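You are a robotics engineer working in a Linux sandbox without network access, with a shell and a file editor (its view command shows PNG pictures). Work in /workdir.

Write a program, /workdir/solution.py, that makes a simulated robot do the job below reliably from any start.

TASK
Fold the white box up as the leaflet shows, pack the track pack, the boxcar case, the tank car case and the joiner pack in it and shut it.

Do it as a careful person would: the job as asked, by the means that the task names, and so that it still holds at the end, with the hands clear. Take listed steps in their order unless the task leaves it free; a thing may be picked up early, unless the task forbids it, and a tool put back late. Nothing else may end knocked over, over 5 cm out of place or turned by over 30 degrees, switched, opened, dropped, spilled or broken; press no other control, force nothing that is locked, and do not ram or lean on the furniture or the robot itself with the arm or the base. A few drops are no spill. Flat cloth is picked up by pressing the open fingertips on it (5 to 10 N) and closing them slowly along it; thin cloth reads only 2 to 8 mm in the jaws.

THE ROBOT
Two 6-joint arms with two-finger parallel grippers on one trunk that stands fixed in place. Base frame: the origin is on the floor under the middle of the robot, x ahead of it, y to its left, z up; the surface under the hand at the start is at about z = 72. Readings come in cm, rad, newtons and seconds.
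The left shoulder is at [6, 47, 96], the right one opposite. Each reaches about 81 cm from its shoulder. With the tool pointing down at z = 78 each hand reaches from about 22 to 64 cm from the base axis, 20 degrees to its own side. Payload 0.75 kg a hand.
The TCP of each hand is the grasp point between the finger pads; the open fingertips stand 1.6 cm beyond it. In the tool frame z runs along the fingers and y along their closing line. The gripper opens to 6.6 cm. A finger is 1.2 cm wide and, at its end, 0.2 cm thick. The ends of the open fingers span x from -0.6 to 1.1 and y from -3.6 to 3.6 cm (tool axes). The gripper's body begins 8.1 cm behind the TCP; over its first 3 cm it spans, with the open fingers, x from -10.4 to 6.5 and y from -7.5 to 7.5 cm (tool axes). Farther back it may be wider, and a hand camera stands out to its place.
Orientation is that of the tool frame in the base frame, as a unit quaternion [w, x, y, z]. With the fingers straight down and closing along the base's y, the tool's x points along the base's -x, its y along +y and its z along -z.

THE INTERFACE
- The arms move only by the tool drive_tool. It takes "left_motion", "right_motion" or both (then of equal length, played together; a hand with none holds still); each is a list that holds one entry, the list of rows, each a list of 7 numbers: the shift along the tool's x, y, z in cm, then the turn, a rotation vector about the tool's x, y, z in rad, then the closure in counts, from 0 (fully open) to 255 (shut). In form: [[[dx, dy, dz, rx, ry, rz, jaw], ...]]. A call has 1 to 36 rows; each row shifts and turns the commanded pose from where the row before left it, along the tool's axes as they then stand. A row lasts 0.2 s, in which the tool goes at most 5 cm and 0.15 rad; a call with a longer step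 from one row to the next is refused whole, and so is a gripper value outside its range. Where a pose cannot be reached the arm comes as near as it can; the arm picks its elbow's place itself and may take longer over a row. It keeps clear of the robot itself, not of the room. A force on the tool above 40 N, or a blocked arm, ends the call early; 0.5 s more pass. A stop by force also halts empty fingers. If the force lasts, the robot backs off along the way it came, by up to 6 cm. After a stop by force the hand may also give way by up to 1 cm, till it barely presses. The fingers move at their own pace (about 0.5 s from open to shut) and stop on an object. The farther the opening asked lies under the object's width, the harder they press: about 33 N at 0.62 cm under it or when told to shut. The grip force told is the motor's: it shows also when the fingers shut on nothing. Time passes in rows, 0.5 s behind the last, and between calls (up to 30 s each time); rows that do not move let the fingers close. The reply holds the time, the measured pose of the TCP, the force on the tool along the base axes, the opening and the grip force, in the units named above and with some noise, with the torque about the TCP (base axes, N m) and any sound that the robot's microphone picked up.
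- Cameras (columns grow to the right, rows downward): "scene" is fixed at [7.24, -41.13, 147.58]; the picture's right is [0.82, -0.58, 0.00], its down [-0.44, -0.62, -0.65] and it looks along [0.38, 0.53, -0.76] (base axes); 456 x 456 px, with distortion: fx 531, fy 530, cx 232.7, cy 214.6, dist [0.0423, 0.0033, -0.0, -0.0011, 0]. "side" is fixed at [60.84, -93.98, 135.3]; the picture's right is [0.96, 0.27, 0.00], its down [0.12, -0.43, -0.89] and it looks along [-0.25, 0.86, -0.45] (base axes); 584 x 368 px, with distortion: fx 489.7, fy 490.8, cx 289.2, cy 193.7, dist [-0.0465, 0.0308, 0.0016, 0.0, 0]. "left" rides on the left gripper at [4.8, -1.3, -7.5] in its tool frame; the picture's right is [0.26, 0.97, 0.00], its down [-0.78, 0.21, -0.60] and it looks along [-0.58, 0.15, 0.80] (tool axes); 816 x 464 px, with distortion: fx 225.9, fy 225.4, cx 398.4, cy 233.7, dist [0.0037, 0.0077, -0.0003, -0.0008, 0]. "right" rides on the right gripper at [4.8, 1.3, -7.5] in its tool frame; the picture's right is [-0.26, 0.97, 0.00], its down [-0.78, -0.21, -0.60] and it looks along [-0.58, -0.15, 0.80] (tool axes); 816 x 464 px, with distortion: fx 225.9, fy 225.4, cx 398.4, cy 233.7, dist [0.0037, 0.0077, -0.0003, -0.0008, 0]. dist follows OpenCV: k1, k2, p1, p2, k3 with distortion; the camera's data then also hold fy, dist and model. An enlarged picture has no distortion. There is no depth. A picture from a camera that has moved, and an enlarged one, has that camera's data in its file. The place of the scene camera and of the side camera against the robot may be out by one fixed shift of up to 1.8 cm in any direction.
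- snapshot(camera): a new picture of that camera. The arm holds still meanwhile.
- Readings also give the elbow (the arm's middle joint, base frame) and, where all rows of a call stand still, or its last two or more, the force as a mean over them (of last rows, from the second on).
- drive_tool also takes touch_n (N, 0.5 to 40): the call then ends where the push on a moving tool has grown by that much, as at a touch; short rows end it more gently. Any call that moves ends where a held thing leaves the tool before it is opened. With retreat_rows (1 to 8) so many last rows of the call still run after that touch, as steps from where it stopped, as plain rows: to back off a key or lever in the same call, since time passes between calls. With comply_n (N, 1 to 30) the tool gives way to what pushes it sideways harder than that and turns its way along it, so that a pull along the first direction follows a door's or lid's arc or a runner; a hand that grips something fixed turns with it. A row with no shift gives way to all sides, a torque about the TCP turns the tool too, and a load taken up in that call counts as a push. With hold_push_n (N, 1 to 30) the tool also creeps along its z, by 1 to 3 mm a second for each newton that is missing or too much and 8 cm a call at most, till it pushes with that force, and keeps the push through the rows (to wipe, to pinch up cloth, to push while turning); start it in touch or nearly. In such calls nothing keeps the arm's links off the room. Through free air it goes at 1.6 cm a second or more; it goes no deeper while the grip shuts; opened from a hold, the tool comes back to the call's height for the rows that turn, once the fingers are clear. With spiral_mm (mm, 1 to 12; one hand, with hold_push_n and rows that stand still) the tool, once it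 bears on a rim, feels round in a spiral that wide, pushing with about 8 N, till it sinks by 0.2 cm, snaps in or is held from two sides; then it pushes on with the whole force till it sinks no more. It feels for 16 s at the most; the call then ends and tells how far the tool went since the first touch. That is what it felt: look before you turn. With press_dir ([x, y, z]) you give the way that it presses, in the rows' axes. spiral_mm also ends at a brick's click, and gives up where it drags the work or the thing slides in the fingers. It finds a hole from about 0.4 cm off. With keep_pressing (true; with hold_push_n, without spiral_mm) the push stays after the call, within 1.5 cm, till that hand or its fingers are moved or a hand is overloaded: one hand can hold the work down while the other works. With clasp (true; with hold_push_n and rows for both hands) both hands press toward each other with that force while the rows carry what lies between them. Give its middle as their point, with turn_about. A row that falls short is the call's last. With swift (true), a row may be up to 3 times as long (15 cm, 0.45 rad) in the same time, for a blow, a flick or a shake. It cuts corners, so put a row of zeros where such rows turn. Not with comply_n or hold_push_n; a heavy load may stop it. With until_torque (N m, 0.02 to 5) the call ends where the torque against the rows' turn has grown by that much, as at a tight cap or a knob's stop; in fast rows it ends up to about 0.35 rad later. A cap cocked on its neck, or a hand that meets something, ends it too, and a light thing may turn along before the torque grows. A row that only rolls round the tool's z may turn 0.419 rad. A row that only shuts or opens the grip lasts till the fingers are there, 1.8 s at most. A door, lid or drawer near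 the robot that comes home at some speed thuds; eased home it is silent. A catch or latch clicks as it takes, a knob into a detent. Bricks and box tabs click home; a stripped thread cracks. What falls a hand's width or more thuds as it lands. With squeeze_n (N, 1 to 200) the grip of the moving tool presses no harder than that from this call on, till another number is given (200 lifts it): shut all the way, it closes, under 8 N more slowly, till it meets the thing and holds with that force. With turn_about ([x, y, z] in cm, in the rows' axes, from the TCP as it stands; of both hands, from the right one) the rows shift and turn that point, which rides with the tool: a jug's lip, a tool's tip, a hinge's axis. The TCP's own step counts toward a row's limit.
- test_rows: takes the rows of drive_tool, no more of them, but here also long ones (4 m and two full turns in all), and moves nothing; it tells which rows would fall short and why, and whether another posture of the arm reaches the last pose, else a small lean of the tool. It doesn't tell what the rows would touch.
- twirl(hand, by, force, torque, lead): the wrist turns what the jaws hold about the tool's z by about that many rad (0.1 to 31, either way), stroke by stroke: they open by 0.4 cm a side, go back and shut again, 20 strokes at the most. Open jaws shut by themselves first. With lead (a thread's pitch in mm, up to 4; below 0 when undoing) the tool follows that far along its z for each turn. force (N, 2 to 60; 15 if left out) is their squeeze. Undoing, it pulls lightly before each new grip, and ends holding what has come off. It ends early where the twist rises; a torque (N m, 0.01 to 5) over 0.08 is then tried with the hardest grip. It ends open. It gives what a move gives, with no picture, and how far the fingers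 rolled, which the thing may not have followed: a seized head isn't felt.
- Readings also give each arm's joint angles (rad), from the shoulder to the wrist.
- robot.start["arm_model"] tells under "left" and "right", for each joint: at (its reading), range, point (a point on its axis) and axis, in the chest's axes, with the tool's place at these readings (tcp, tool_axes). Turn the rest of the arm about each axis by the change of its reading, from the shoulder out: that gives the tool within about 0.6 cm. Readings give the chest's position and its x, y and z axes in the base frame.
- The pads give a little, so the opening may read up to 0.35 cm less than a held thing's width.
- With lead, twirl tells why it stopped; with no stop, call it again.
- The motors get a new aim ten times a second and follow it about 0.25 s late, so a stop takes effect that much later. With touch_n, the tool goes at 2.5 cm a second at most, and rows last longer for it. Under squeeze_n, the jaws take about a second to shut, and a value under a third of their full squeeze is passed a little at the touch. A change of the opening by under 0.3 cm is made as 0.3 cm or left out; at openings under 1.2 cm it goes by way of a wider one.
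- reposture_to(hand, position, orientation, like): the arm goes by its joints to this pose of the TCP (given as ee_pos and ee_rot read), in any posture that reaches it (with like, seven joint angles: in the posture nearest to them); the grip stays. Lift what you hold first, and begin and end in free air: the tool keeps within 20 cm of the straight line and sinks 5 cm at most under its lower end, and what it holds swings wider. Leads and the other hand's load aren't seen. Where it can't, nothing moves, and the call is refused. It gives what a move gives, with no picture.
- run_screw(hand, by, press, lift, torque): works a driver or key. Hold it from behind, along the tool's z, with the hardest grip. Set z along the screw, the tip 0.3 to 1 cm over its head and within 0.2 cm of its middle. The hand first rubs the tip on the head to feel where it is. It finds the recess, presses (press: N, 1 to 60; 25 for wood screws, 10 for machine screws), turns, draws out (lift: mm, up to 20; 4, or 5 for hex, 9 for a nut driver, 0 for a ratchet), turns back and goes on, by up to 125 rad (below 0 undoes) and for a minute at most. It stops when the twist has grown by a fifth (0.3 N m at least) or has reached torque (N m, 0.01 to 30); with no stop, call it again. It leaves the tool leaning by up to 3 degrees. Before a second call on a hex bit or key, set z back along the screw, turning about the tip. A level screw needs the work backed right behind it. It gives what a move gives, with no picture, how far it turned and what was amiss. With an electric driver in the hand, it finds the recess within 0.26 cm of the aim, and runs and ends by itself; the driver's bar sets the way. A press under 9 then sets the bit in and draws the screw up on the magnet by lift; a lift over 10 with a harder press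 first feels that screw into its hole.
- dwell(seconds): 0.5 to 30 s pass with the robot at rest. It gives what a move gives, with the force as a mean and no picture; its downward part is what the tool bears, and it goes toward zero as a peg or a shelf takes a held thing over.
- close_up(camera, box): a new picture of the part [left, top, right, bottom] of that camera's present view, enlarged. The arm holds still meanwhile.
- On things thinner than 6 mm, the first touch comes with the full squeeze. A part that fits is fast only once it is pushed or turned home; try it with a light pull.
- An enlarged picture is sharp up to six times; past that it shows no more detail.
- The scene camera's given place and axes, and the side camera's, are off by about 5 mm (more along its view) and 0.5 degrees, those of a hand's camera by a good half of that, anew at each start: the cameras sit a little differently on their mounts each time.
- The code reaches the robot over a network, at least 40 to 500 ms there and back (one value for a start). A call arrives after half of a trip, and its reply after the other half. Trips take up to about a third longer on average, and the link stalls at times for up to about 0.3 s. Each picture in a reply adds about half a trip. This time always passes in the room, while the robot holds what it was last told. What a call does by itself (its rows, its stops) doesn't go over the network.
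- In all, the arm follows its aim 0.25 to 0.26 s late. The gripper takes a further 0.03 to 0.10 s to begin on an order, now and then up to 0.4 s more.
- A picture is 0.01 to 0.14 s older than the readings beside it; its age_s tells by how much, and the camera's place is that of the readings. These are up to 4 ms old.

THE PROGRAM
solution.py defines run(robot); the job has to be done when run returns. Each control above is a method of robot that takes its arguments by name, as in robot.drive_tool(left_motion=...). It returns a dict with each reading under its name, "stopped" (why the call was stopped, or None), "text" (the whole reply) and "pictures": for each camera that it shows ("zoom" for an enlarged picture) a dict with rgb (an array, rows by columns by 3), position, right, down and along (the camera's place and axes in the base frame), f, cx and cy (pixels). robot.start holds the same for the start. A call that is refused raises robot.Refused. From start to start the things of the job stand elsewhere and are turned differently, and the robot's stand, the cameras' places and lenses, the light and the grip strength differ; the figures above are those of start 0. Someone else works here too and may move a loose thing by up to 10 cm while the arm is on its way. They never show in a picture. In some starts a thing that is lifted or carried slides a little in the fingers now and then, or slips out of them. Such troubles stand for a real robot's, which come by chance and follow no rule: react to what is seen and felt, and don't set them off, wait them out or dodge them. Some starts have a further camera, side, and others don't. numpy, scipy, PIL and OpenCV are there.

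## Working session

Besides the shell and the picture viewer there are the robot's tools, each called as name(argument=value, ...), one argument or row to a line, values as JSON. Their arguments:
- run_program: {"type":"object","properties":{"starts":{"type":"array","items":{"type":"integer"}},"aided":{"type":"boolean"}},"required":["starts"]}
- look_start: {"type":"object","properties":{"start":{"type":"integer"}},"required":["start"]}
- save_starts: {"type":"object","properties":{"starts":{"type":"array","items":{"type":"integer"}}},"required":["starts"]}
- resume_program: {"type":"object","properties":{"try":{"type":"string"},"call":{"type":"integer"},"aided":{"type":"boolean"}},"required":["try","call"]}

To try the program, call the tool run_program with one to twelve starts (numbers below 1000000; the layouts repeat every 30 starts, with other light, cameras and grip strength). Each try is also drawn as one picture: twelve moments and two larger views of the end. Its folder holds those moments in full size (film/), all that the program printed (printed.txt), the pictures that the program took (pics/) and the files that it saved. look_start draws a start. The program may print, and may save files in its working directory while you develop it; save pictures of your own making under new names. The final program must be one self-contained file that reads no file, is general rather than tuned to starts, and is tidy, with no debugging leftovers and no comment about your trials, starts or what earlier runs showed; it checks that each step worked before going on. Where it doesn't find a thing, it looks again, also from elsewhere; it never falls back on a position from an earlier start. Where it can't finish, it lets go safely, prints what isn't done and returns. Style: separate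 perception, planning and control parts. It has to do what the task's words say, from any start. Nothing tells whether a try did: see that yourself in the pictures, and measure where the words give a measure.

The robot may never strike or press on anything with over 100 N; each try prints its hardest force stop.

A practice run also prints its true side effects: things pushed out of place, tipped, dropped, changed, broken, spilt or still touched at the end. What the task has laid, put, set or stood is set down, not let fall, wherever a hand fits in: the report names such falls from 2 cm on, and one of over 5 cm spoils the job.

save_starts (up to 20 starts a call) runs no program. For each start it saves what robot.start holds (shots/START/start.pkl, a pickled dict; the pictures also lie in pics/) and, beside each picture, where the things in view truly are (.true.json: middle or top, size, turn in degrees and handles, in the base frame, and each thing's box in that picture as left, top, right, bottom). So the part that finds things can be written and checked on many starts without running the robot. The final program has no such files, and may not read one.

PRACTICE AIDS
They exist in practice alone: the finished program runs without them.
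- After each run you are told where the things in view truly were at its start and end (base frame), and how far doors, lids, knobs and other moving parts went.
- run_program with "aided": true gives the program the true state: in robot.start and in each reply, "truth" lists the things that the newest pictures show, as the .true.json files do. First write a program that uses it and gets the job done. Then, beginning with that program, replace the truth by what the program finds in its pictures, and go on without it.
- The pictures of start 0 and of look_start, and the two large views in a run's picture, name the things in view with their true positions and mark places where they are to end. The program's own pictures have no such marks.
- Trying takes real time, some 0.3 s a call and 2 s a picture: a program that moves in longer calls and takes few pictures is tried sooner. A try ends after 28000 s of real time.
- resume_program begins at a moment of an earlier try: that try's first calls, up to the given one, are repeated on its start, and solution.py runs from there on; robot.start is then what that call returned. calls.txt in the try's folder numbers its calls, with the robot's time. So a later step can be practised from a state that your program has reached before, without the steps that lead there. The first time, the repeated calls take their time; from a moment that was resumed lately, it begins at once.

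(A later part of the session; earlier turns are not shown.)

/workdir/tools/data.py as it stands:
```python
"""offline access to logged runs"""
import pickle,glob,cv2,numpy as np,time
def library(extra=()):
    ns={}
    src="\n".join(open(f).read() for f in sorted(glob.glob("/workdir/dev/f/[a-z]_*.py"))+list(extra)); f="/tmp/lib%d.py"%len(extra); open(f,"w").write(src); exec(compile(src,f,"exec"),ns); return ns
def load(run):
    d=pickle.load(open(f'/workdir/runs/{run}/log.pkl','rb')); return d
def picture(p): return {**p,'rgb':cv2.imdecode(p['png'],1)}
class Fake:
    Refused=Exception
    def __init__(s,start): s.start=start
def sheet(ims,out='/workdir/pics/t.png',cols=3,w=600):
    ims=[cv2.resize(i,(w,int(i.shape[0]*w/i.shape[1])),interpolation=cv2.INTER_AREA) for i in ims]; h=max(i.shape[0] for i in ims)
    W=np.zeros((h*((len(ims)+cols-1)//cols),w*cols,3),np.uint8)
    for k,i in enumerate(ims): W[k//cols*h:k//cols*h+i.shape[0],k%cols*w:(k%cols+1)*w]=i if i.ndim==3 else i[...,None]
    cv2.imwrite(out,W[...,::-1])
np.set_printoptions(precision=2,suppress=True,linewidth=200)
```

```bash
cd /workdir; cat dev/hook.py dev/hy.py; cat dev/mk2.sh; for s in 74 89 63 71 86; do echo == $s; ls -la runs/066_start$s | head -20; tail -3 runs/066_start$s/calls.txt | cut -c1-200; tail -3 runs/066_start$s/diag.txt | cut -c1-200; done
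```

```text
import pickle, time
np.set_printoptions(precision=2,suppress=True,linewidth=200)
LOG=[]; TRUTH={}; SEEN={}
def note(r):
    SEEN.clear(); SEEN.update({t['name'].replace('white box ',''):t for t in r.get('truth') or []}); TRUTH.update(SEEN)
_call=Rig.call
def logged(self,name,**k):
    r=_call(self,name,**k); note(r)
    LOG.append(dict(name=name,args=k,reply={a:b for a,b in r.items() if a!='pictures'},pics={c:{**{a:b for a,b in p.items() if a!='rgb'},'png':cv2.imencode('.jpg',p['rgb'],[1,97,cv2.IMWRITE_JPEG_SAMPLING_FACTOR,cv2.IMWRITE_JPEG_SAMPLING_FACTOR_444])[1]} for c,p in r.get('pictures',{}).items()},tag=TAG[0]))
    return r
TAG=[None]
Rig.call=logged
def save(robot,**more):
    st=dict(robot.start); st['pictures']={c:{a:b for a,b in p.items() if a!='rgb'} for c,p in st.get('pictures',{}).items()}
    pickle.dump(dict(start=st,log=LOG,**more),open('log.pkl','wb'))
def true_box():
    t=TRUTH['white box']; return Box(*t['centre'][:2],t['yaw'],{k:v['now'] for k,v in TRUTH.items() if 'now' in v})


import traceback
AID=False; DIAG=open('diag.txt','w'); OBS=[]; APP=[]; STATES=[]; SPOTS=[]; FRESH=set()
_note=note
def note(r): _note(r); FRESH.update(SEEN)
def short(k): return k if k in PLACE else ''.join(w[0] for w in k.split())
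_likeness=likeness
def likeness(box,view):
    r=_likeness(box,view)
    if r<0.4: print('#%d likeness %.2f'%(len(LOG),r),file=DIAG,flush=True)
    return r
class Hybrid(Job):
    gauge=None
    def say(s,*a): print('#%d t%.0f'%(len(LOG),s.rig.reply['t']),*a,file=DIAG,flush=True)
    def state(s):
        r=s.room
        return copy.deepcopy(dict(n=len(LOG),box=s.box.state,gauge=s.gauge,doubts=s.doubts,clicks=s.rig.clicks,room=(r.edge,r.wall,r.leaflet.place,{k:(v.place,v.base) for k,v in r.slabs.items()}),
            arms={a.name:dict(mount=a.eye.mount,values=a.eye.values,grey=a.eye.grey,**{k:v for k,v in vars(a).items() if k not in('rig','nominal','eye')}) for a in s.arms}))
    def to_cal(s,x,y,yaw):
        t,c=s.gauge; return np.r_[Box(*c).at(*Box(*t).local(np.array([x,y,0.])))[:2],yaw+c[2]-t[2]]
    def truth(s,names=()):
        if not TRUTH: return None
        for name in names:
            if name not in FRESH:
                c=s.scene; d=true_box().on(name,*PANELS[name][1])+TABLE-c['position']; z=d@c['along']; H,W=c['rgb'].shape[:2]
                u=np.clip(c['cx']+c['f']*(d@c['right'])/z,30,W-30); v=np.clip(c['cy']+c['f']*(d@c['down'])/z,30,H-30)
                s.rig.call('close_up',camera='scene',box=[int(x) for x in(u-30,v-30,u+30,v+30)])
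        b=true_box(); return b.moved(s.to_cal(*b.place))
    def survey(s):
        s.scene=s.rig.robot.start['pictures']['scene']; super().survey(); r=s.room
        if TRUTH: s.gauge=true_box().place,s.box.place
        s.say('survey',s.box.place,s.gauge and s.gauge[0],'edge %.1f wall %.1f'%(r.edge,r.wall),r.leaflet.place,{k[:4]:v.place.round(1).tolist() for k,v in r.slabs.items()})
    def observe(s,arm):
        groups=s.doubts; names=[n for g in groups for n in g]; FRESH.clear(); n0=len(LOG); before=s.state(); err=None; t0=time.process_time()
        try: super().observe(arm)
        except Trouble as e: err=e
        n1=len(LOG); T=s.truth(names); OBS.append(dict(before,n1=n1,arm=arm.name,groups=groups,got=None if err else s.box.state,true=T and T.state,fresh=set(FRESH),tilt=T and TRUTH['white box']['tilt']))
        pics=sum(e['name']=='snapshot' for e in LOG[n0:n1])
        if T is None:
            s.say('obs',len(OBS)-1,arm.name[0],pics,'FAIL '+str(err) if err else '',' '.join('%s %.1f'%(short(k),s.box[k]) for k in[*PLACE,*names]))
            if err: raise err
            return
        d={k:s.box[k]-T[k] for k in[*PLACE,*names]}; bad=err or max(abs(d['x']),abs(d['y']),abs(d['yaw'])/4,*[abs(d[k])/14 for k in names])>0.5
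        drift={short(k):(round(T[k]),round(s.box[k])) for k in FRESH if k in PANELS and k not in names and abs(T[k]-s.box[k])>4}
        s.say('obs',len(OBS)-1,arm.name[0],pics,'cpu%.0f'%(time.process_time()-t0),'FAIL '+str(err) if err else 'BAD' if bad else '',' '.join('%s %.1f(%+.1f)'%(short(k),T[k],d[k]) for k in d),drift or '','tilt %s'%TRUTH['white box']['tilt'] if TRUTH['white box']['tilt'] else '')
        if err: raise err
    def approach(s,arm,goal):
        FRESH.clear(); before=s.state(); k=len(OBS)
        try: super().approach(arm,goal)
        finally:
            n1=[i for i in range(before['n'],len(LOG)) if LOG[i]['name']=='snapshot']; T=s.truth()
            if len(OBS)>k: s.say('app looked again')
            if n1: APP.append(dict(before,n1=n1[0]+1,true=T and T.state))
    def spot(s,name,views,near=None):
        ok=super().spot(name,views,near); t=TRUTH.get(name.replace('board','packing board')); got=s.room.slabs.get(name); d=''
        if s.gauge and t and got:
            d=got.place-s.to_cal(*t['centre'][:2],t['yaw']); d[2]=(d[2]+90)%180-90; d='err %s z %s tilt %s'%(d.round(1),t['foot_top_z'],t['tilt'])
        if s.views:
            SPOTS.append(dict(s.state(),name=name,count=len(views),near=near,true=t))
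            s.say('spot',name[:5],'' if ok else 'UNSEEN',len(views),*(['%.2f'%got.clearness,got.base,'TIPPED' if got.size[2]>3 else '',s.box.local(got.place*[1,1,0])[:2].round(1) if got.base==FLOOR else got.place.round(1)] if got else []),d)
        return ok
    def look_afresh(s): s.say('afresh'); super().look_afresh()
    def shift(s,place): s.say('shift',s.box.place,place); super().shift(place)
    def lift_edge(s,way):
        r=super().lift_edge(way); s.say('lift',short(way.name),way.arm.name[0],way.along,way.flip,r); return r
    def latch(s,way,box): super().latch(way,box); s.say('latch',s.rig.clicks)
    def carry(s,way,end): s.say('carry' if end.base==FLOOR else 'RELAY',way.name,way.arm.name,way.lean,way.roll,'%.1f'%way.limit,*(('%.1f'%s.room.fitness(way,s.box),way.spot) if end.base==FLOOR else (end.place,end.base))); super().carry(way,end)
    def rake(s,way,end): s.say('RAKE',way.name,way.arm.name,way.pack.place,end.place); super().rake(way,end)
    def abut(s,way): s.say('abut',way.arm.name,way.edge,way.along,way.tilt,way.flip,way.pose()['p']); super().abut(way)
    def tuck_in(s,way,box): s.say('tuck tilt',way.tilt,'%.1f'%s.room.fitness(way,box)); super().tuck_in(way,box)
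    def achieve(s,name,step):
        def g():
            if s.room: STATES.append(dict(s.state(),step=name))
            TAG[0]=name; s.say('==',name,s.attempt or '')
            try: step()
            except (Trouble,ValueError) as e: s.say('TROUBLE',repr(e),[x.name+':%d'%x.lineno for x in traceback.extract_tb(e.__traceback__)[1:] if x.name not in('g','play','send','go')]); raise
        return super().achieve(name,g)
def run(robot):
    note(robot.start); job=Hybrid(robot)
    try:
        undone=job.work(); print('undone',undone); job.say('END',undone)
    except Exception: traceback.print_exc(limit=-3,file=DIAG); DIAG.flush(); print('CRASH')
    finally: save(robot,obs=OBS,app=APP,states=STATES,spots=SPOTS)
#!/bin/bash
cd /workdir/dev; cat f/[a-z]_*.py "$@" > ../solution.py; cd ..; python3 -c "import runpy; runpy.run_path('solution.py')"
== 74
total 1144
drwxr-xr-x   4 agent agent    4096 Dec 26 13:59 .
drwxr-xr-x 111 agent agent    4096 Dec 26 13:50 ..
-rw-r--r--   1 agent agent    1195 Jan  1  1970 calls.txt
-rw-r--r--   1 agent agent     287 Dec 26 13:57 diag.txt
drwxr-xr-x   2 agent agent    4096 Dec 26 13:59 film
-rw-r--r--   1 agent agent 1016830 Jan  1  1970 film.png
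drwxr-xr-x   2 agent agent    4096 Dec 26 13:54 pics
-rw-r--r--   1 agent agent       0 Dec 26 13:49 printed.txt
-rw-r--r--   1 agent agent  126175 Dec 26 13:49 solution.py
56 209.6 s snapshot
57 217.4 s drive_tool
58 217.5 s snapshot
#0 t0 == find the box 
#58 t217 survey [ 31.55  34.63 -16.34] [ 31.1  34.9 -16. ] edge 16.9 wall 89.0 [56.55 37.5   2.5 ] {'boar': [45.0, -3.9, -19.5], 'trac': [41.6, -2.7, 72.6], 'boxc': [54.7, -7.5, 72.9], 'tank': [48.1, 
#58 t217 == make room 
== 89
total 1148
drwxr-xr-x   4 agent agent    4096 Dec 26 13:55 .
drwxr-xr-x 111 agent agent    4096 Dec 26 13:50 ..
-rw-r--r--   1 agent agent    1174 Jan  1  1970 calls.txt
-rw-r--r--   1 agent agent     281 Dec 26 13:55 diag.txt
drwxr-xr-x   2 agent agent    4096 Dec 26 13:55 film
-rw-r--r--   1 agent agent 1022060 Jan  1  1970 film.png
drwxr-xr-x   2 agent agent    4096 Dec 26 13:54 pics
-rw-r--r--   1 agent agent       0 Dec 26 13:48 printed.txt
-rw-r--r--   1 agent agent  126175 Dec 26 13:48 solution.py
55 217.9 s drive_tool
56 223.1 s drive_tool
57 223.3 s snapshot
#0 t0 == find the box 
#57 t223 survey [42.73 32.54  0.08] [42.8 32.2  0. ] edge 21.6 wall 84.5 [68.23 30.5   1.5 ] {'boar': [42.3, -6.4, -42.2], 'trac': [39.7, -4.0, 49.8], 'boxc': [50.1, -13.5, 51.5], 'tank': [44.8, -8.8,
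#57 t223 == make room 
== 63
total 1156
drwxr-xr-x   4 agent agent    4096 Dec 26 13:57 .
drwxr-xr-x 111 agent agent    4096 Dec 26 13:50 ..
-rw-r--r--   1 agent agent    1174 Jan  1  1970 calls.txt
-rw-r--r--   1 agent agent     286 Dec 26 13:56 diag.txt
drwxr-xr-x   2 agent agent    4096 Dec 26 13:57 film
-rw-r--r--   1 agent agent 1030347 Jan  1  1970 film.png
drwxr-xr-x   2 agent agent    4096 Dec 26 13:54 pics
-rw-r--r--   1 agent agent       0 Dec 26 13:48 printed.txt
-rw-r--r--   1 agent agent  126175 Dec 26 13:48 solution.py
55 226.3 s drive_tool
56 232.3 s drive_tool
57 232.4 s snapshot
#0 t0 == find the box 
#57 t232 survey [ 47.6   24.6  -11.59] [ 47.4  24.8 -11. ] edge 21.9 wall 83.5 [66.85 17.   -4.  ] {'boar': [43.9, -4.7, -9.5], 'trac': [47.4, -5.2, 82.5], 'boxc': [33.6, -2.9, 81.7], 'tank': [40.5, -
#57 t232 == make room 
== 71
total 144
drwxr-xr-x   4 agent agent   4096 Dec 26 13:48 .
drwxr-xr-x 111 agent agent   4096 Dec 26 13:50 ..
drwxr-xr-x   2 agent agent   4096 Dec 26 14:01 .link
-rw-r--r--   1 agent agent    404 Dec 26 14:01 diag.txt
drwxr-xr-x   2 agent agent   4096 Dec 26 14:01 pics
-rw-r--r--   1 agent agent      0 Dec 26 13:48 printed.txt
-rw-r--r--   1 agent agent 126175 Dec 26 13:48 solution.py
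#60 t246 == make room 
#62 t256 abut left 270 -0.25 0 1 [34.28  3.05  0.3 ]
#75 t301 obs 0 l 2 cpu1  x 36.7(-0.0) y 35.1(-0.0) yaw 32.5(+0.0)  
== 86
total 144
drwxr-xr-x   4 agent agent   4096 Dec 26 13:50 .
drwxr-xr-x 111 agent agent   4096 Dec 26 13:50 ..
drwxr-xr-x   2 agent agent   4096 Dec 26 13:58 .link
-rw-r--r--   1 agent agent    289 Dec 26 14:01 diag.txt
drwxr-xr-x   2 agent agent   4096 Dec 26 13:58 pics
-rw-r--r--   1 agent agent      0 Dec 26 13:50 printed.txt
-rw-r--r--   1 agent agent 126175 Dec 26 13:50 solution.py
#0 t0 == find the box 
#55 t227 survey [41.05 16.5  17.12] [40.8 16.3 17. ] edge 21.9 wall 69.0 [66.55 12.   -4.5 ] {'boar': [54.9, -23.0, 15.0], 'trac': [51.4, -23.9, -73.0], 'boxc': [64.8, -20.3, -71.5], 'tank': [58.0, -2
#55 t227 == make room tail: cannot open 'runs/066_start71/calls.txt' for reading: No such file or directory
tail: cannot open 'runs/066_start86/calls.txt' for reading: No such file or directory
```

```bash
cd /workdir; dmesg 2>/dev/null | tail -5; cat /sys/fs/cgroup/memory.events 2>/dev/null; cat /sys/fs/cgroup/memory.max 2>/dev/null; for s in 65 68 72 76 77 82 88; do echo == $s $(stat -c %y runs/066_start$s/diag.txt | cut -c12-19) $(tail -1 runs/066_start$s/calls.txt); grep -E '== ' runs/066_start$s/diag.txt | awk '{printf "%s%s ", $2, substr($4,1,1) substr($6,1,2) substr($7,1,2)}'; echo; done
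```

```text
== 65 15:32:02 988 2936.9 s drive_tool
t0fbo t225m t225rrisi t577rrisi t697rrisi t804rlesi t985feain t1421lfrwa t1567friwi t1890flewi t2101ftufl t2221rbawa t2371pbo t2782sli 
== 68 15:42:20 1014 3530.6 s drive_tool
t0fbo t244m t244rrisi t791rlesi t998feain t1424lfrwa t1574friwi t1940flewi t2181ftufl t2313rbawa t2486pbo t2796sli t2952sli1 t3087sli2 t3155sli3 t3222sli4 t3302sli5 t3370sli6 t3436sli7 t3480sli8 
== 72 15:29:16 957 2743.1 s drive_tool
t0fbo t238m t238rrisi t608rlesi t859feain t1287lfrwa t1420friwi t1694flewi t1899ftufl t2026rbawa t2160pbo t2235pbo1 t2598sli 
== 76 15:54:21 1300 3710.2 s drive_tool
t0fbo t209m t209rrisi t577rlesi t913feain t1283lfrwa t1439friwi t1721flewi t2331flewi t2512flewi t2783ftufl t2940rbawa t3090pbo t3537sli 
== 77 16:14:45 1567 4543.4 s drive_tool
t0fbo t236m t236rrisi t616rlesi t1226rlesi t1854rlesi t2518feain t2977lfrwa t3142friwi t3484flewi t3651ftufl t3818rbawa t3956pbo t4282pbo1 t4407sli 
== 82 15:38:39 1089 3273.4 s drive_tool
t0fbo t228m t331m1 t430m2 t527m3 t527rrisi t780rlesi t1099feain t1521lfrwa t1690friwi t1993flewi t2203ftufl t2348rbawa t2508pbo t2985pbo1 t3130sli 
== 88 16:20:37 1288 4726.6 s drive_tool
t0fbo t269m t269rrisi t656rlesi t963feain t1401lfrwa t1554friwi t1849flewi t2083ftufl t2217rbawa t2375pbo t2705sli t2902sli1 t3143sli2 t3217sli3 t3665sli5 t3971sli6 t4252sli7 t4486sli8 
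```

```bash
cd /workdir; for s in 68 88; do echo ==== $s; awk '/== fold the tuck flap/{f=1} f' runs/066_start$s/diag.txt | cut -c1-230 | head -75 | grep -v ' spot '; done
```

```text
==== 68
#626 t2181 == fold the tuck flap 
#640 t2219 lift lf l 0 1 True
#644 t2231 obs 31 l 2 cpu1  x 45.1(-0.1) y 4.2(-0.0) yaw 8.3(+0.5) lf 10.6(-0.4)  
#658 t2274 obs 32 l 2 cpu2  x 45.3(+0.1) y 3.8(-0.1) yaw 8.3(+0.4) lf 29.9(-3.0)  
#670 t2313 obs 33 l 2 cpu2  x 45.4(+0.0) y 3.7(-0.1) yaw 8.3(+0.2) lf 53.6(-2.2)  
#670 t2313 == raise the back wall 
#670 t2313 shift [45.4   3.61  8.49] [ 40.   4. -10.]
#685 t2366 obs 34 l 2 cpu1  x 39.9(+0.0) y 3.9(-0.0) yaw -10.7(+0.4)  
#715 t2486 obs 35 l 2 cpu3  x 40.0(+0.0) y 3.9(-0.1) yaw -10.7(+0.6) bw 38.7(-2.1) l 9.0(+2.1)  
#715 t2486 == pack the box 
#721 t2513 carry track pack right 15 0 2.0 2.0 [-5.  0.]
#746 t2572 obs 36 r 2 cpu1  x 39.9(-0.0) y 3.9(-0.2) yaw -10.7(+0.2)  
#750 t2585 carry boxcar case right 15 0 1.8 1.8 [-0.06 -2.37]
#776 t2652 obs 37 r 2 cpu1  x 39.9(+0.0) y 3.9(-0.1) yaw -10.7(+0.2)  
#780 t2665 carry tank car case right 30 0 2.2 2.2 [ 5.04 -2.34]
#806 t2729 obs 38 r 2 cpu1  x 40.4(+0.1) y 2.6(-0.1) yaw -10.7(-0.2)  
#810 t2743 carry joiner pack right 30 0 2.2 1.2 [2.4  5.19]
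#833 t2796 obs 39 r 2 cpu1  x 40.4(-0.0) y 2.6(-0.2) yaw -10.7(-0.3)  
#833 t2796 == shut the lid 
#850 t2858 tuck tilt 0 2.0
#878 t2935 obs 40 l 2 cpu5 BAD x 40.6(-0.1) y 3.4(-0.7) yaw -12.7(+0.6) bw 83.8(-10.4) l 59.7(+10.2) {'lf': (43, 23)} 
#878 t2935 TROUBLE Trouble('the lid does not stay shut') ['shut:2423']
#878 t2935 afresh
#882 t2952 obs 41 l 2 cpu2 BAD x 40.6(+0.1) y 3.4(-0.8) yaw -12.7(+0.2) {'fw': (90, 95), 'bw': (84, 74), 'l': (60, 70), 'lf': (43, 23)} 
#882 t2952 == shut the lid 1
#885 likeness 0.25
#890 t2993 obs 42 r 2 cpu2 BAD x 40.6(-0.2) y 3.4(-0.7) yaw -12.7(+0.3) {'fw': (90, 95), 'bw': (84, 76), 'l': (60, 68), 'lf': (43, 24)} 
#892 t3010 app looked again
#906 t3056 TROUBLE Trouble('stopped in row 1 (left hand): the force on the tool passed its limit at 40 N (the readings are from after the stop); the commanded pose is now the measured one') ['shut:2417', 'lower_lid:2384', 'settle:
#906 t3056 afresh
#916 t3087 obs 43 l 2 cpu7 BAD x 41.0(-0.1) y 3.7(-0.8) yaw -12.7(-0.2) bw 83.0(-10.2) l 56.6(+9.8) {'fw': (90, 96), 'lf': (43, 24)} 
#916 t3087 == shut the lid 2
#916 t3087 shift [ 40.91   2.93 -12.95] [40.  6. 10.]
#920 likeness 0.17
#924 t3133 obs 44 r 2 cpu1 BAD x 42.1(-0.3) y 5.6(-0.8) yaw -17.7(-0.7) {'fw': (90, 99), 'l': (59, 69)} 
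#924 t3133 app looked again
#924 t3133 TROUBLE Trouble('the box is no longer where it was') ['shut:2408', 'arrange:1878', 'shift:2549', 'shift:1891', 'pinch:1928', 'approach:2535', 'approach:1866']
#924 t3133 afresh
#929 t3155 obs 45 l 2 cpu1 BAD x 42.1(-0.1) y 5.6(-0.7) yaw -17.7(-0.1) {'fw': (90, 98), 'bw': (84, 74), 'l': (59, 70)} 
#929 t3155 == shut the lid 3
#929 t3155 shift [ 41.99   4.88 -17.81] [ 41.5   4.  -10. ]
#933 likeness 0.24
#941 t3197 obs 46 r 4 cpu2 BAD x 43.3(-0.3) y 7.5(-0.8) yaw -22.7(-0.2) {'fw': (90, 97), 'l': (59, 69)} 
#941 t3197 app looked again
#941 t3197 TROUBLE Trouble('the box is no longer where it was') ['shut:2408', 'arrange:1878', 'shift:2549', 'shift:1891', 'pinch:1928', 'approach:2535', 'approach:1866']
#941 t3197 afresh
==== 88
#577 t2083 == fold the tuck flap 
#591 t2121 lift lf l -5 1 True
#595 t2134 obs 31 l 2 cpu1  x 47.0(+0.2) y 4.6(-0.1) yaw -1.0(-0.5) lf 7.6(+0.0)  
#608 t2176 obs 32 l 2 cpu1  x 47.1(+0.2) y 3.7(-0.0) yaw -1.0(-0.8) lf 29.8(-1.4)  
#621 t2217 obs 33 l 2 cpu1  x 47.4(-0.0) y 3.4(+0.0) yaw -2.0(-0.1) lf 52.4(-0.9)  
#621 t2217 == raise the back wall 
#621 t2217 shift [47.42  3.44 -2.16] [ 40.   4. -10.]
#633 t2265 obs 34 l 2 cpu1  x 40.1(-0.0) y 4.0(-0.2) yaw -10.0(+0.1)  
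#660 t2375 obs 35 l 2 cpu3  x 40.2(+0.0) y 4.1(-0.1) yaw -10.0(-0.1) bw 38.7(-1.4) l 9.3(+1.5) {'ls': (90, 86)} 
#660 t2375 == pack the box 
#665 t2398 carry track pack right 15 0 1.9 1.9 [-5.  0.]
#689 t2458 obs 36 r 2 cpu1  x 40.2(-0.1) y 4.1(-0.2) yaw -10.0(-0.2)  
#693 t2471 carry boxcar case right 15 0 1.7 1.7 [ 0.18 -2.3 ]
#719 t2534 obs 37 r 2 cpu1  x 40.2(-0.0) y 4.1(-0.2) yaw -10.0(-0.2)  
#723 t2545 carry tank car case right 30 0 2.2 2.2 [ 5.31 -2.34]
#750 t2614 obs 38 r 2 cpu1  x 41.0(-0.0) y 3.5(-0.2) yaw -8.0(-0.5)  
#754 t2631 carry joiner pack right 30 0 2.2 0.5 [2.4  5.17]
#781 t2705 obs 39 r 2 cpu1  x 41.0(-0.0) y 3.5(-0.2) yaw -8.0(-0.4) {'rlw': (98, 102)} 
#781 t2705 == shut the lid 
#783 likeness 0.33
#787 t2734 obs 40 r 2 cpu1  x 41.0(-0.1) y 3.5(-0.3) yaw -8.0(-0.4)  
#788 t2745 app looked again
#804 t2794 tuck tilt 0 2.5
#833 t2880 obs 41 l 2 cpu7  x 39.5(-0.1) y 3.7(-0.3) yaw -14.0(-0.7) bw 84.1(-3.1) l 61.0(+3.5)  
#833 t2880 TROUBLE Trouble('the lid does not stay shut') ['shut:2423']
#833 t2880 afresh
#837 t2902 obs 42 l 2 cpu1  x 39.5(-0.0) y 3.7(-0.4) yaw -14.0(-0.5) {'l': (61, 66)} 
#837 t2902 == shut the lid 1
#841 likeness 0.22
#850 t2955 obs 43 r 4 cpu2  x 39.5(-0.1) y 3.7(-0.5) yaw -14.0(-0.5) {'l': (61, 66), 'bw': (84, 80)} 
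#852 t2974 app looked again
#868 t3027 tuck tilt 0 1.3
#887 t3066 TROUBLE Trouble('stopped in row 1 (right hand): the force on the tool passed its limit at 40 N (the readings are from after the stop); the commanded pose is now the measured one') ['shut:2418', 'tuck_in:2556', 'tuck_in:
#887 t3066 afresh
#901 t3143 obs 44 l 4 cpu27  x 40.6(-0.1) y 4.7(+0.0) yaw -14.0(-0.9) bw 84.0(-0.5) l 60.5(+1.1)  
#901 t3143 == shut the lid 2
#901 t3143 shift [ 40.58   4.74 -14.94] [ 40.   4. -10.]
#906 likeness 0.18
#910 t3192 obs 45 r 2 cpu1  x 40.4(-0.0) y 7.1(-0.2) yaw -9.0(+0.2)  
#910 t3192 app looked again
#910 t3192 TROUBLE Trouble('the box is no longer where it was') ['shut:2408', 'arrange:1878', 'shift:2549', 'shift:1891', 'pinch:1928', 'approach:2535', 'approach:1866']
#910 t3192 afresh
#916 t3217 obs 46 l 2 cpu1  x 40.4(+0.1) y 7.1(-0.1) yaw -9.0(+0.3) {'ls': (90, 95)} 
#916 t3217 == shut the lid 3
#919 likeness 0.25
#923 t3248 obs 47 r 2 cpu1  x 40.4(-0.0) y 7.1(-0.3) yaw -9.0(+0.2) {'ls': (90, 94)} 
#924 t3259 app looked again
#936 t3302 tuck tilt 0 2.5
#974 t3456 obs 48 l 6 cpu99 FAIL the box does not look as expected x 39.6(+0.8) y 3.1(+3.7) yaw -10.0(+1.2) bw 85.2(+2.8) l 66.5(+26.5) {'ls': (90, 94), 'lf': (-11, 55), 'llw': (94, 99), 'rlw': (94, 100), 'wt': (95, 90), 'iw': (84
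#974 t3456 TROUBLE Trouble('the box does not look as expected') ['shut:2421', 'observe:2532', 'observe:2521', 'observe:1856']
#974 t3456 afresh
```

```bash
cd /workdir; cat tools/trace.py tools/dump.py | head -60; OMP_NUM_THREADS=1 python3 tools/trace.py 066_start68 833 878 | cut -c1-220
```

```text
"""trace.py run first last : true box state call by call"""
import sys; sys.path.insert(0,'/workdir/tools')
from data import *
d=load(sys.argv[1])
for i in range(int(sys.argv[2]),int(sys.argv[3])+1):
    l=d['log'][i-1]; r=l['reply']; T={t['name'].replace('white box ',''):t for t in r.get('truth') or []}
    b=T.get('white box')
    s=' '.join('%s %.1f'%(''.join(w[0] for w in k.split()),v['now']) for k,v in T.items() if 'now' in v and k in sys.argv[4:])
    print(i,l['name'][:5],[k[0] for k in l['args'] if k.endswith('motion')],'t%.0f'%r.get('t',0),b and (b['centre'],b['yaw'],b['tilt']),s,np.round(r.get('left_ee_pos',[])),np.round(r.get('right_ee_pos',[])),(r.get('stopped') or '')[:60])
"""dump.py run first last : calibrated fingertip in the box frame, force, width"""
import sys; sys.path.insert(0,'/workdir/tools')
from data import *
import re
L=library(); globals().update(L)
def arms_of(d):
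    st=dict(d['start']); st['pictures']={c:{**p,'rgb':None} for c,p in st['pictures'].items()}
    rig=Rig(Fake(st)); S=d['states'][0]
    for a in rig.arms: a.eye.mount=S['arms'][a.name]['mount']; a.eye.learn(S['arms'][a.name]['values']); a.eye.grey=S['arms'][a.name]['grey']
    return rig
def box_at(d,n):
    c=[o for o in d['obs'] if o['n1']<=n and (o['got'] or o['true'])]
    s=(c[-1]['got'] or c[-1]['true']) if c else d['states'][0]['box']
    return Box(s['x'],s['y'],s['yaw'],s)
def dump(run,idx,d=None):
    d=d or load(run); rig=arms_of(d); box=box_at(d,idx[0]); print(run,'box',box.place)
    for i in idx:
        l=d['log'][i-1]; r=l['reply']
        if 't' not in r: continue
        rig.reply=r
        for a in rig.arms:
            if a.name+'_motion' not in l['args'] and l['name']=='drive_tool': continue
            p,R=a.pose(); z=R[:,2]@box.R; n=len(l['args'].get(a.name+'_motion',[[]])[0])
            note=r['stopped'] or ''
            m=re.search(r'[^.]*out of reach[^\n]*',r['text']); note+=m[0][:200] if m else ''
            print(i,a.name[0],'r%d'%n,box.local(p).round(2),'lean %.0f %.0f'%tuple(np.degrees(np.arcsin(z[:2]))),'F',(np.array(r[a.name+'_force'])@box.R).round(),'w',r[a.name+'_grip_width'],r[a.name+'_finger_force'],l['args'].get('squeeze_n',''),note[:230],''.join(re.findall('heard.*',r['text'])))
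if __name__=='__main__':
    dump(sys.argv[1],range(int(sys.argv[2]),int(sys.argv[3])+1))
833 snaps [] t0 ([40.1, 2.9, 72.1], -10.0, 0)  [] [] 
834 drive ['r'] t2811 ([40.1, 2.9, 72.1], -10.0, 0)  [28. 47. 99.] [ 39. -11.  82.] 
835 snaps [] t0 ([40.1, 2.9, 72.1], -10.0, 0)  [] [] 
836 drive ['r'] t2813 ([40.1, 2.9, 72.1], -10.0, 0)  [28. 47. 99.] [39. -9. 78.] 
837 drive ['r'] t2815 ([40.1, 2.9, 72.1], -10.0, 0)  [28. 47. 99.] [38. -9. 78.] 
838 drive ['r'] t2816 ([40.1, 2.9, 72.1], -10.0, 0)  [28. 47. 99.] [38. -9. 78.] 
839 drive ['r'] t2818 ([40.1, 2.9, 72.1], -10.0, 0)  [28. 47. 99.] [39. -7. 77.] 
840 drive ['r'] t2820 ([40.1, 2.9, 72.1], -10.0, 0)  [28. 47. 99.] [39. -7. 77.] 
841 drive ['l'] t2827 ([40.1, 2.9, 72.1], -10.0, 0)  [47. 35. 81.] [38. -7. 76.] 
842 drive ['l'] t2835 ([40.1, 2.9, 72.1], -10.0, 0)  [42. 13. 93.] [38. -7. 76.] 
843 drive ['l'] t2839 ([40.1, 2.9, 72.1], -10.0, 0)  [41.  3. 89.] [38. -7. 76.] 
844 drive ['l'] t2843 ([40.1, 2.9, 72.1], -10.0, 0)  [40. -1. 84.] [38. -7. 76.] 
845 drive ['l'] t2846 ([40.1, 2.9, 72.1], -10.0, 0)  [41.  7. 82.] [38. -7. 76.] 
846 drive ['l'] t2850 ([40.1, 2.6, 72.1], -10.0, 0)  [42. 10. 81.] [38. -7. 76.] 
847 drive ['l'] t2853 ([40.1, 2.6, 72.1], -10.0, 0)  [42. 10. 80.] [38. -7. 76.] 
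848 drive ['l'] t2855 ([40.1, 2.6, 72.1], -10.0, 0)  [42.  9. 80.] [38. -7. 76.] 
849 drive ['l'] t2856 ([40.1, 2.6, 72.1], -10.0, 0)  [42. 10. 80.] [38. -7. 76.] 
850 drive ['l'] t2858 ([40.0, 2.7, 72.1], -10.0, 0)  [42. 10. 79.] [38. -7. 76.] 
851 drive ['r'] t2862 ([40.0, 2.7, 72.1], -10.0, 0)  [42. 10. 79.] [39. -4. 84.] 
852 drive ['r'] t2864 ([40.0, 2.7, 72.1], -10.0, 0)  [42. 10. 79.] [39. -3. 85.] 
853 drive ['r'] t2865 ([40.0, 2.7, 72.1], -10.0, 0)  [42. 10. 79.] [39. -4. 85.] 
854 drive ['r'] t2867 ([40.0, 2.7, 72.1], -10.0, 0)  [42. 10. 79.] [39. -3. 83.] 
855 drive ['r'] t2869 ([40.0, 2.7, 72.1], -10.0, 0)  [42. 10. 79.] [39. -3. 83.] 
856 drive ['r'] t2870 ([40.0, 2.7, 72.1], -10.0, 0)  [42. 10. 79.] [39. -3. 83.] 
857 drive ['r'] t2873 ([40.1, 2.9, 72.1], -10.0, 0)  [42. 10. 79.] [39. -3. 83.] 
858 drive ['r'] t2874 ([40.1, 2.9, 72.1], -10.0, 0)  [42. 10. 79.] [39. -3. 83.] 
859 drive ['r'] t2876 ([40.1, 3.0, 72.1], -10.0, 0)  [42. 10. 79.] [39. -3. 83.] 
860 drive ['r'] t2878 ([40.5, 3.4, 72.1], -10.0, 0)  [42. 10. 79.] [40. -4. 82.] 
861 drive ['r'] t2879 ([40.5, 3.4, 72.1], -10.0, 0)  [42. 10. 79.] [40. -3. 82.] 
862 drive ['r'] t2881 ([40.5, 3.4, 72.1], -10.0, 0)  [42. 10. 79.] [40. -3. 82.] 
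863 drive ['r'] t2883 ([40.5, 3.6, 72.1], -10.0, 0)  [42. 11. 79.] [40. -4. 82.] 
864 drive ['r'] t2885 ([40.5, 3.7, 72.1], -11.0, 0)  [42. 11. 79.] [39. -4. 81.] 
865 drive ['r'] t2886 ([40.5, 3.7, 72.1], -11.0, 0)  [42. 11. 79.] [39. -4. 81.] 
866 drive ['r'] t2889 ([40.6, 3.9, 72.1], -11.0, 0)  [42. 11. 79.] [39. -4. 81.] 
867 drive ['r'] t2890 ([40.6, 3.9, 72.1], -11.0, 0)  [42. 11. 79.] [39. -4. 81.] 
868 drive ['r'] t2892 ([40.6, 3.9, 72.1], -11.0, 0)  [42. 11. 79.] [39. -4. 80.] 
869 drive ['r'] t2895 ([40.2, 3.7, 72.1], -12.0, 0)  [42. 11. 79.] [38. -4. 81.] 
870 drive ['r'] t2898 ([40.2, 3.7, 72.1], -12.0, 0)  [42. 11. 79.] [38. -4. 79.] 
871 dwell [] t2909 ([40.2, 3.7, 72.1], -12.0, 0)  [42. 11. 79.] [38. -4. 79.] 
872 drive ['l'] t2912 ([40.2, 3.7, 72.1], -12.0, 0)  [42. 13. 83.] [38. -4. 79.] 
873 drive ['r'] t2915 ([40.2, 3.7, 72.1], -12.0, 0)  [42. 13. 83.] [38. -4. 81.] 
874 drive ['r'] t2923 ([40.2, 3.7, 72.1], -12.0, 0)  [42. 13. 83.] [ 29. -36.  99.] 
875 drive ['l'] t2929 ([40.2, 3.7, 72.1], -12.0, 0)  [53. 15. 90.] [ 29. -36.  99.] 
876 snaps [] t0 ([40.2, 3.7, 72.1], -12.0, 0)  [] [] 
877 drive ['l'] t2935 ([40.2, 3.7, 72.1], -12.0, 0)  [30. -2. 97.] [ 29. -36.  99.] 
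878 snaps [] t0 ([40.2, 3.7, 72.1], -12.0, 0)  [] [] 
```

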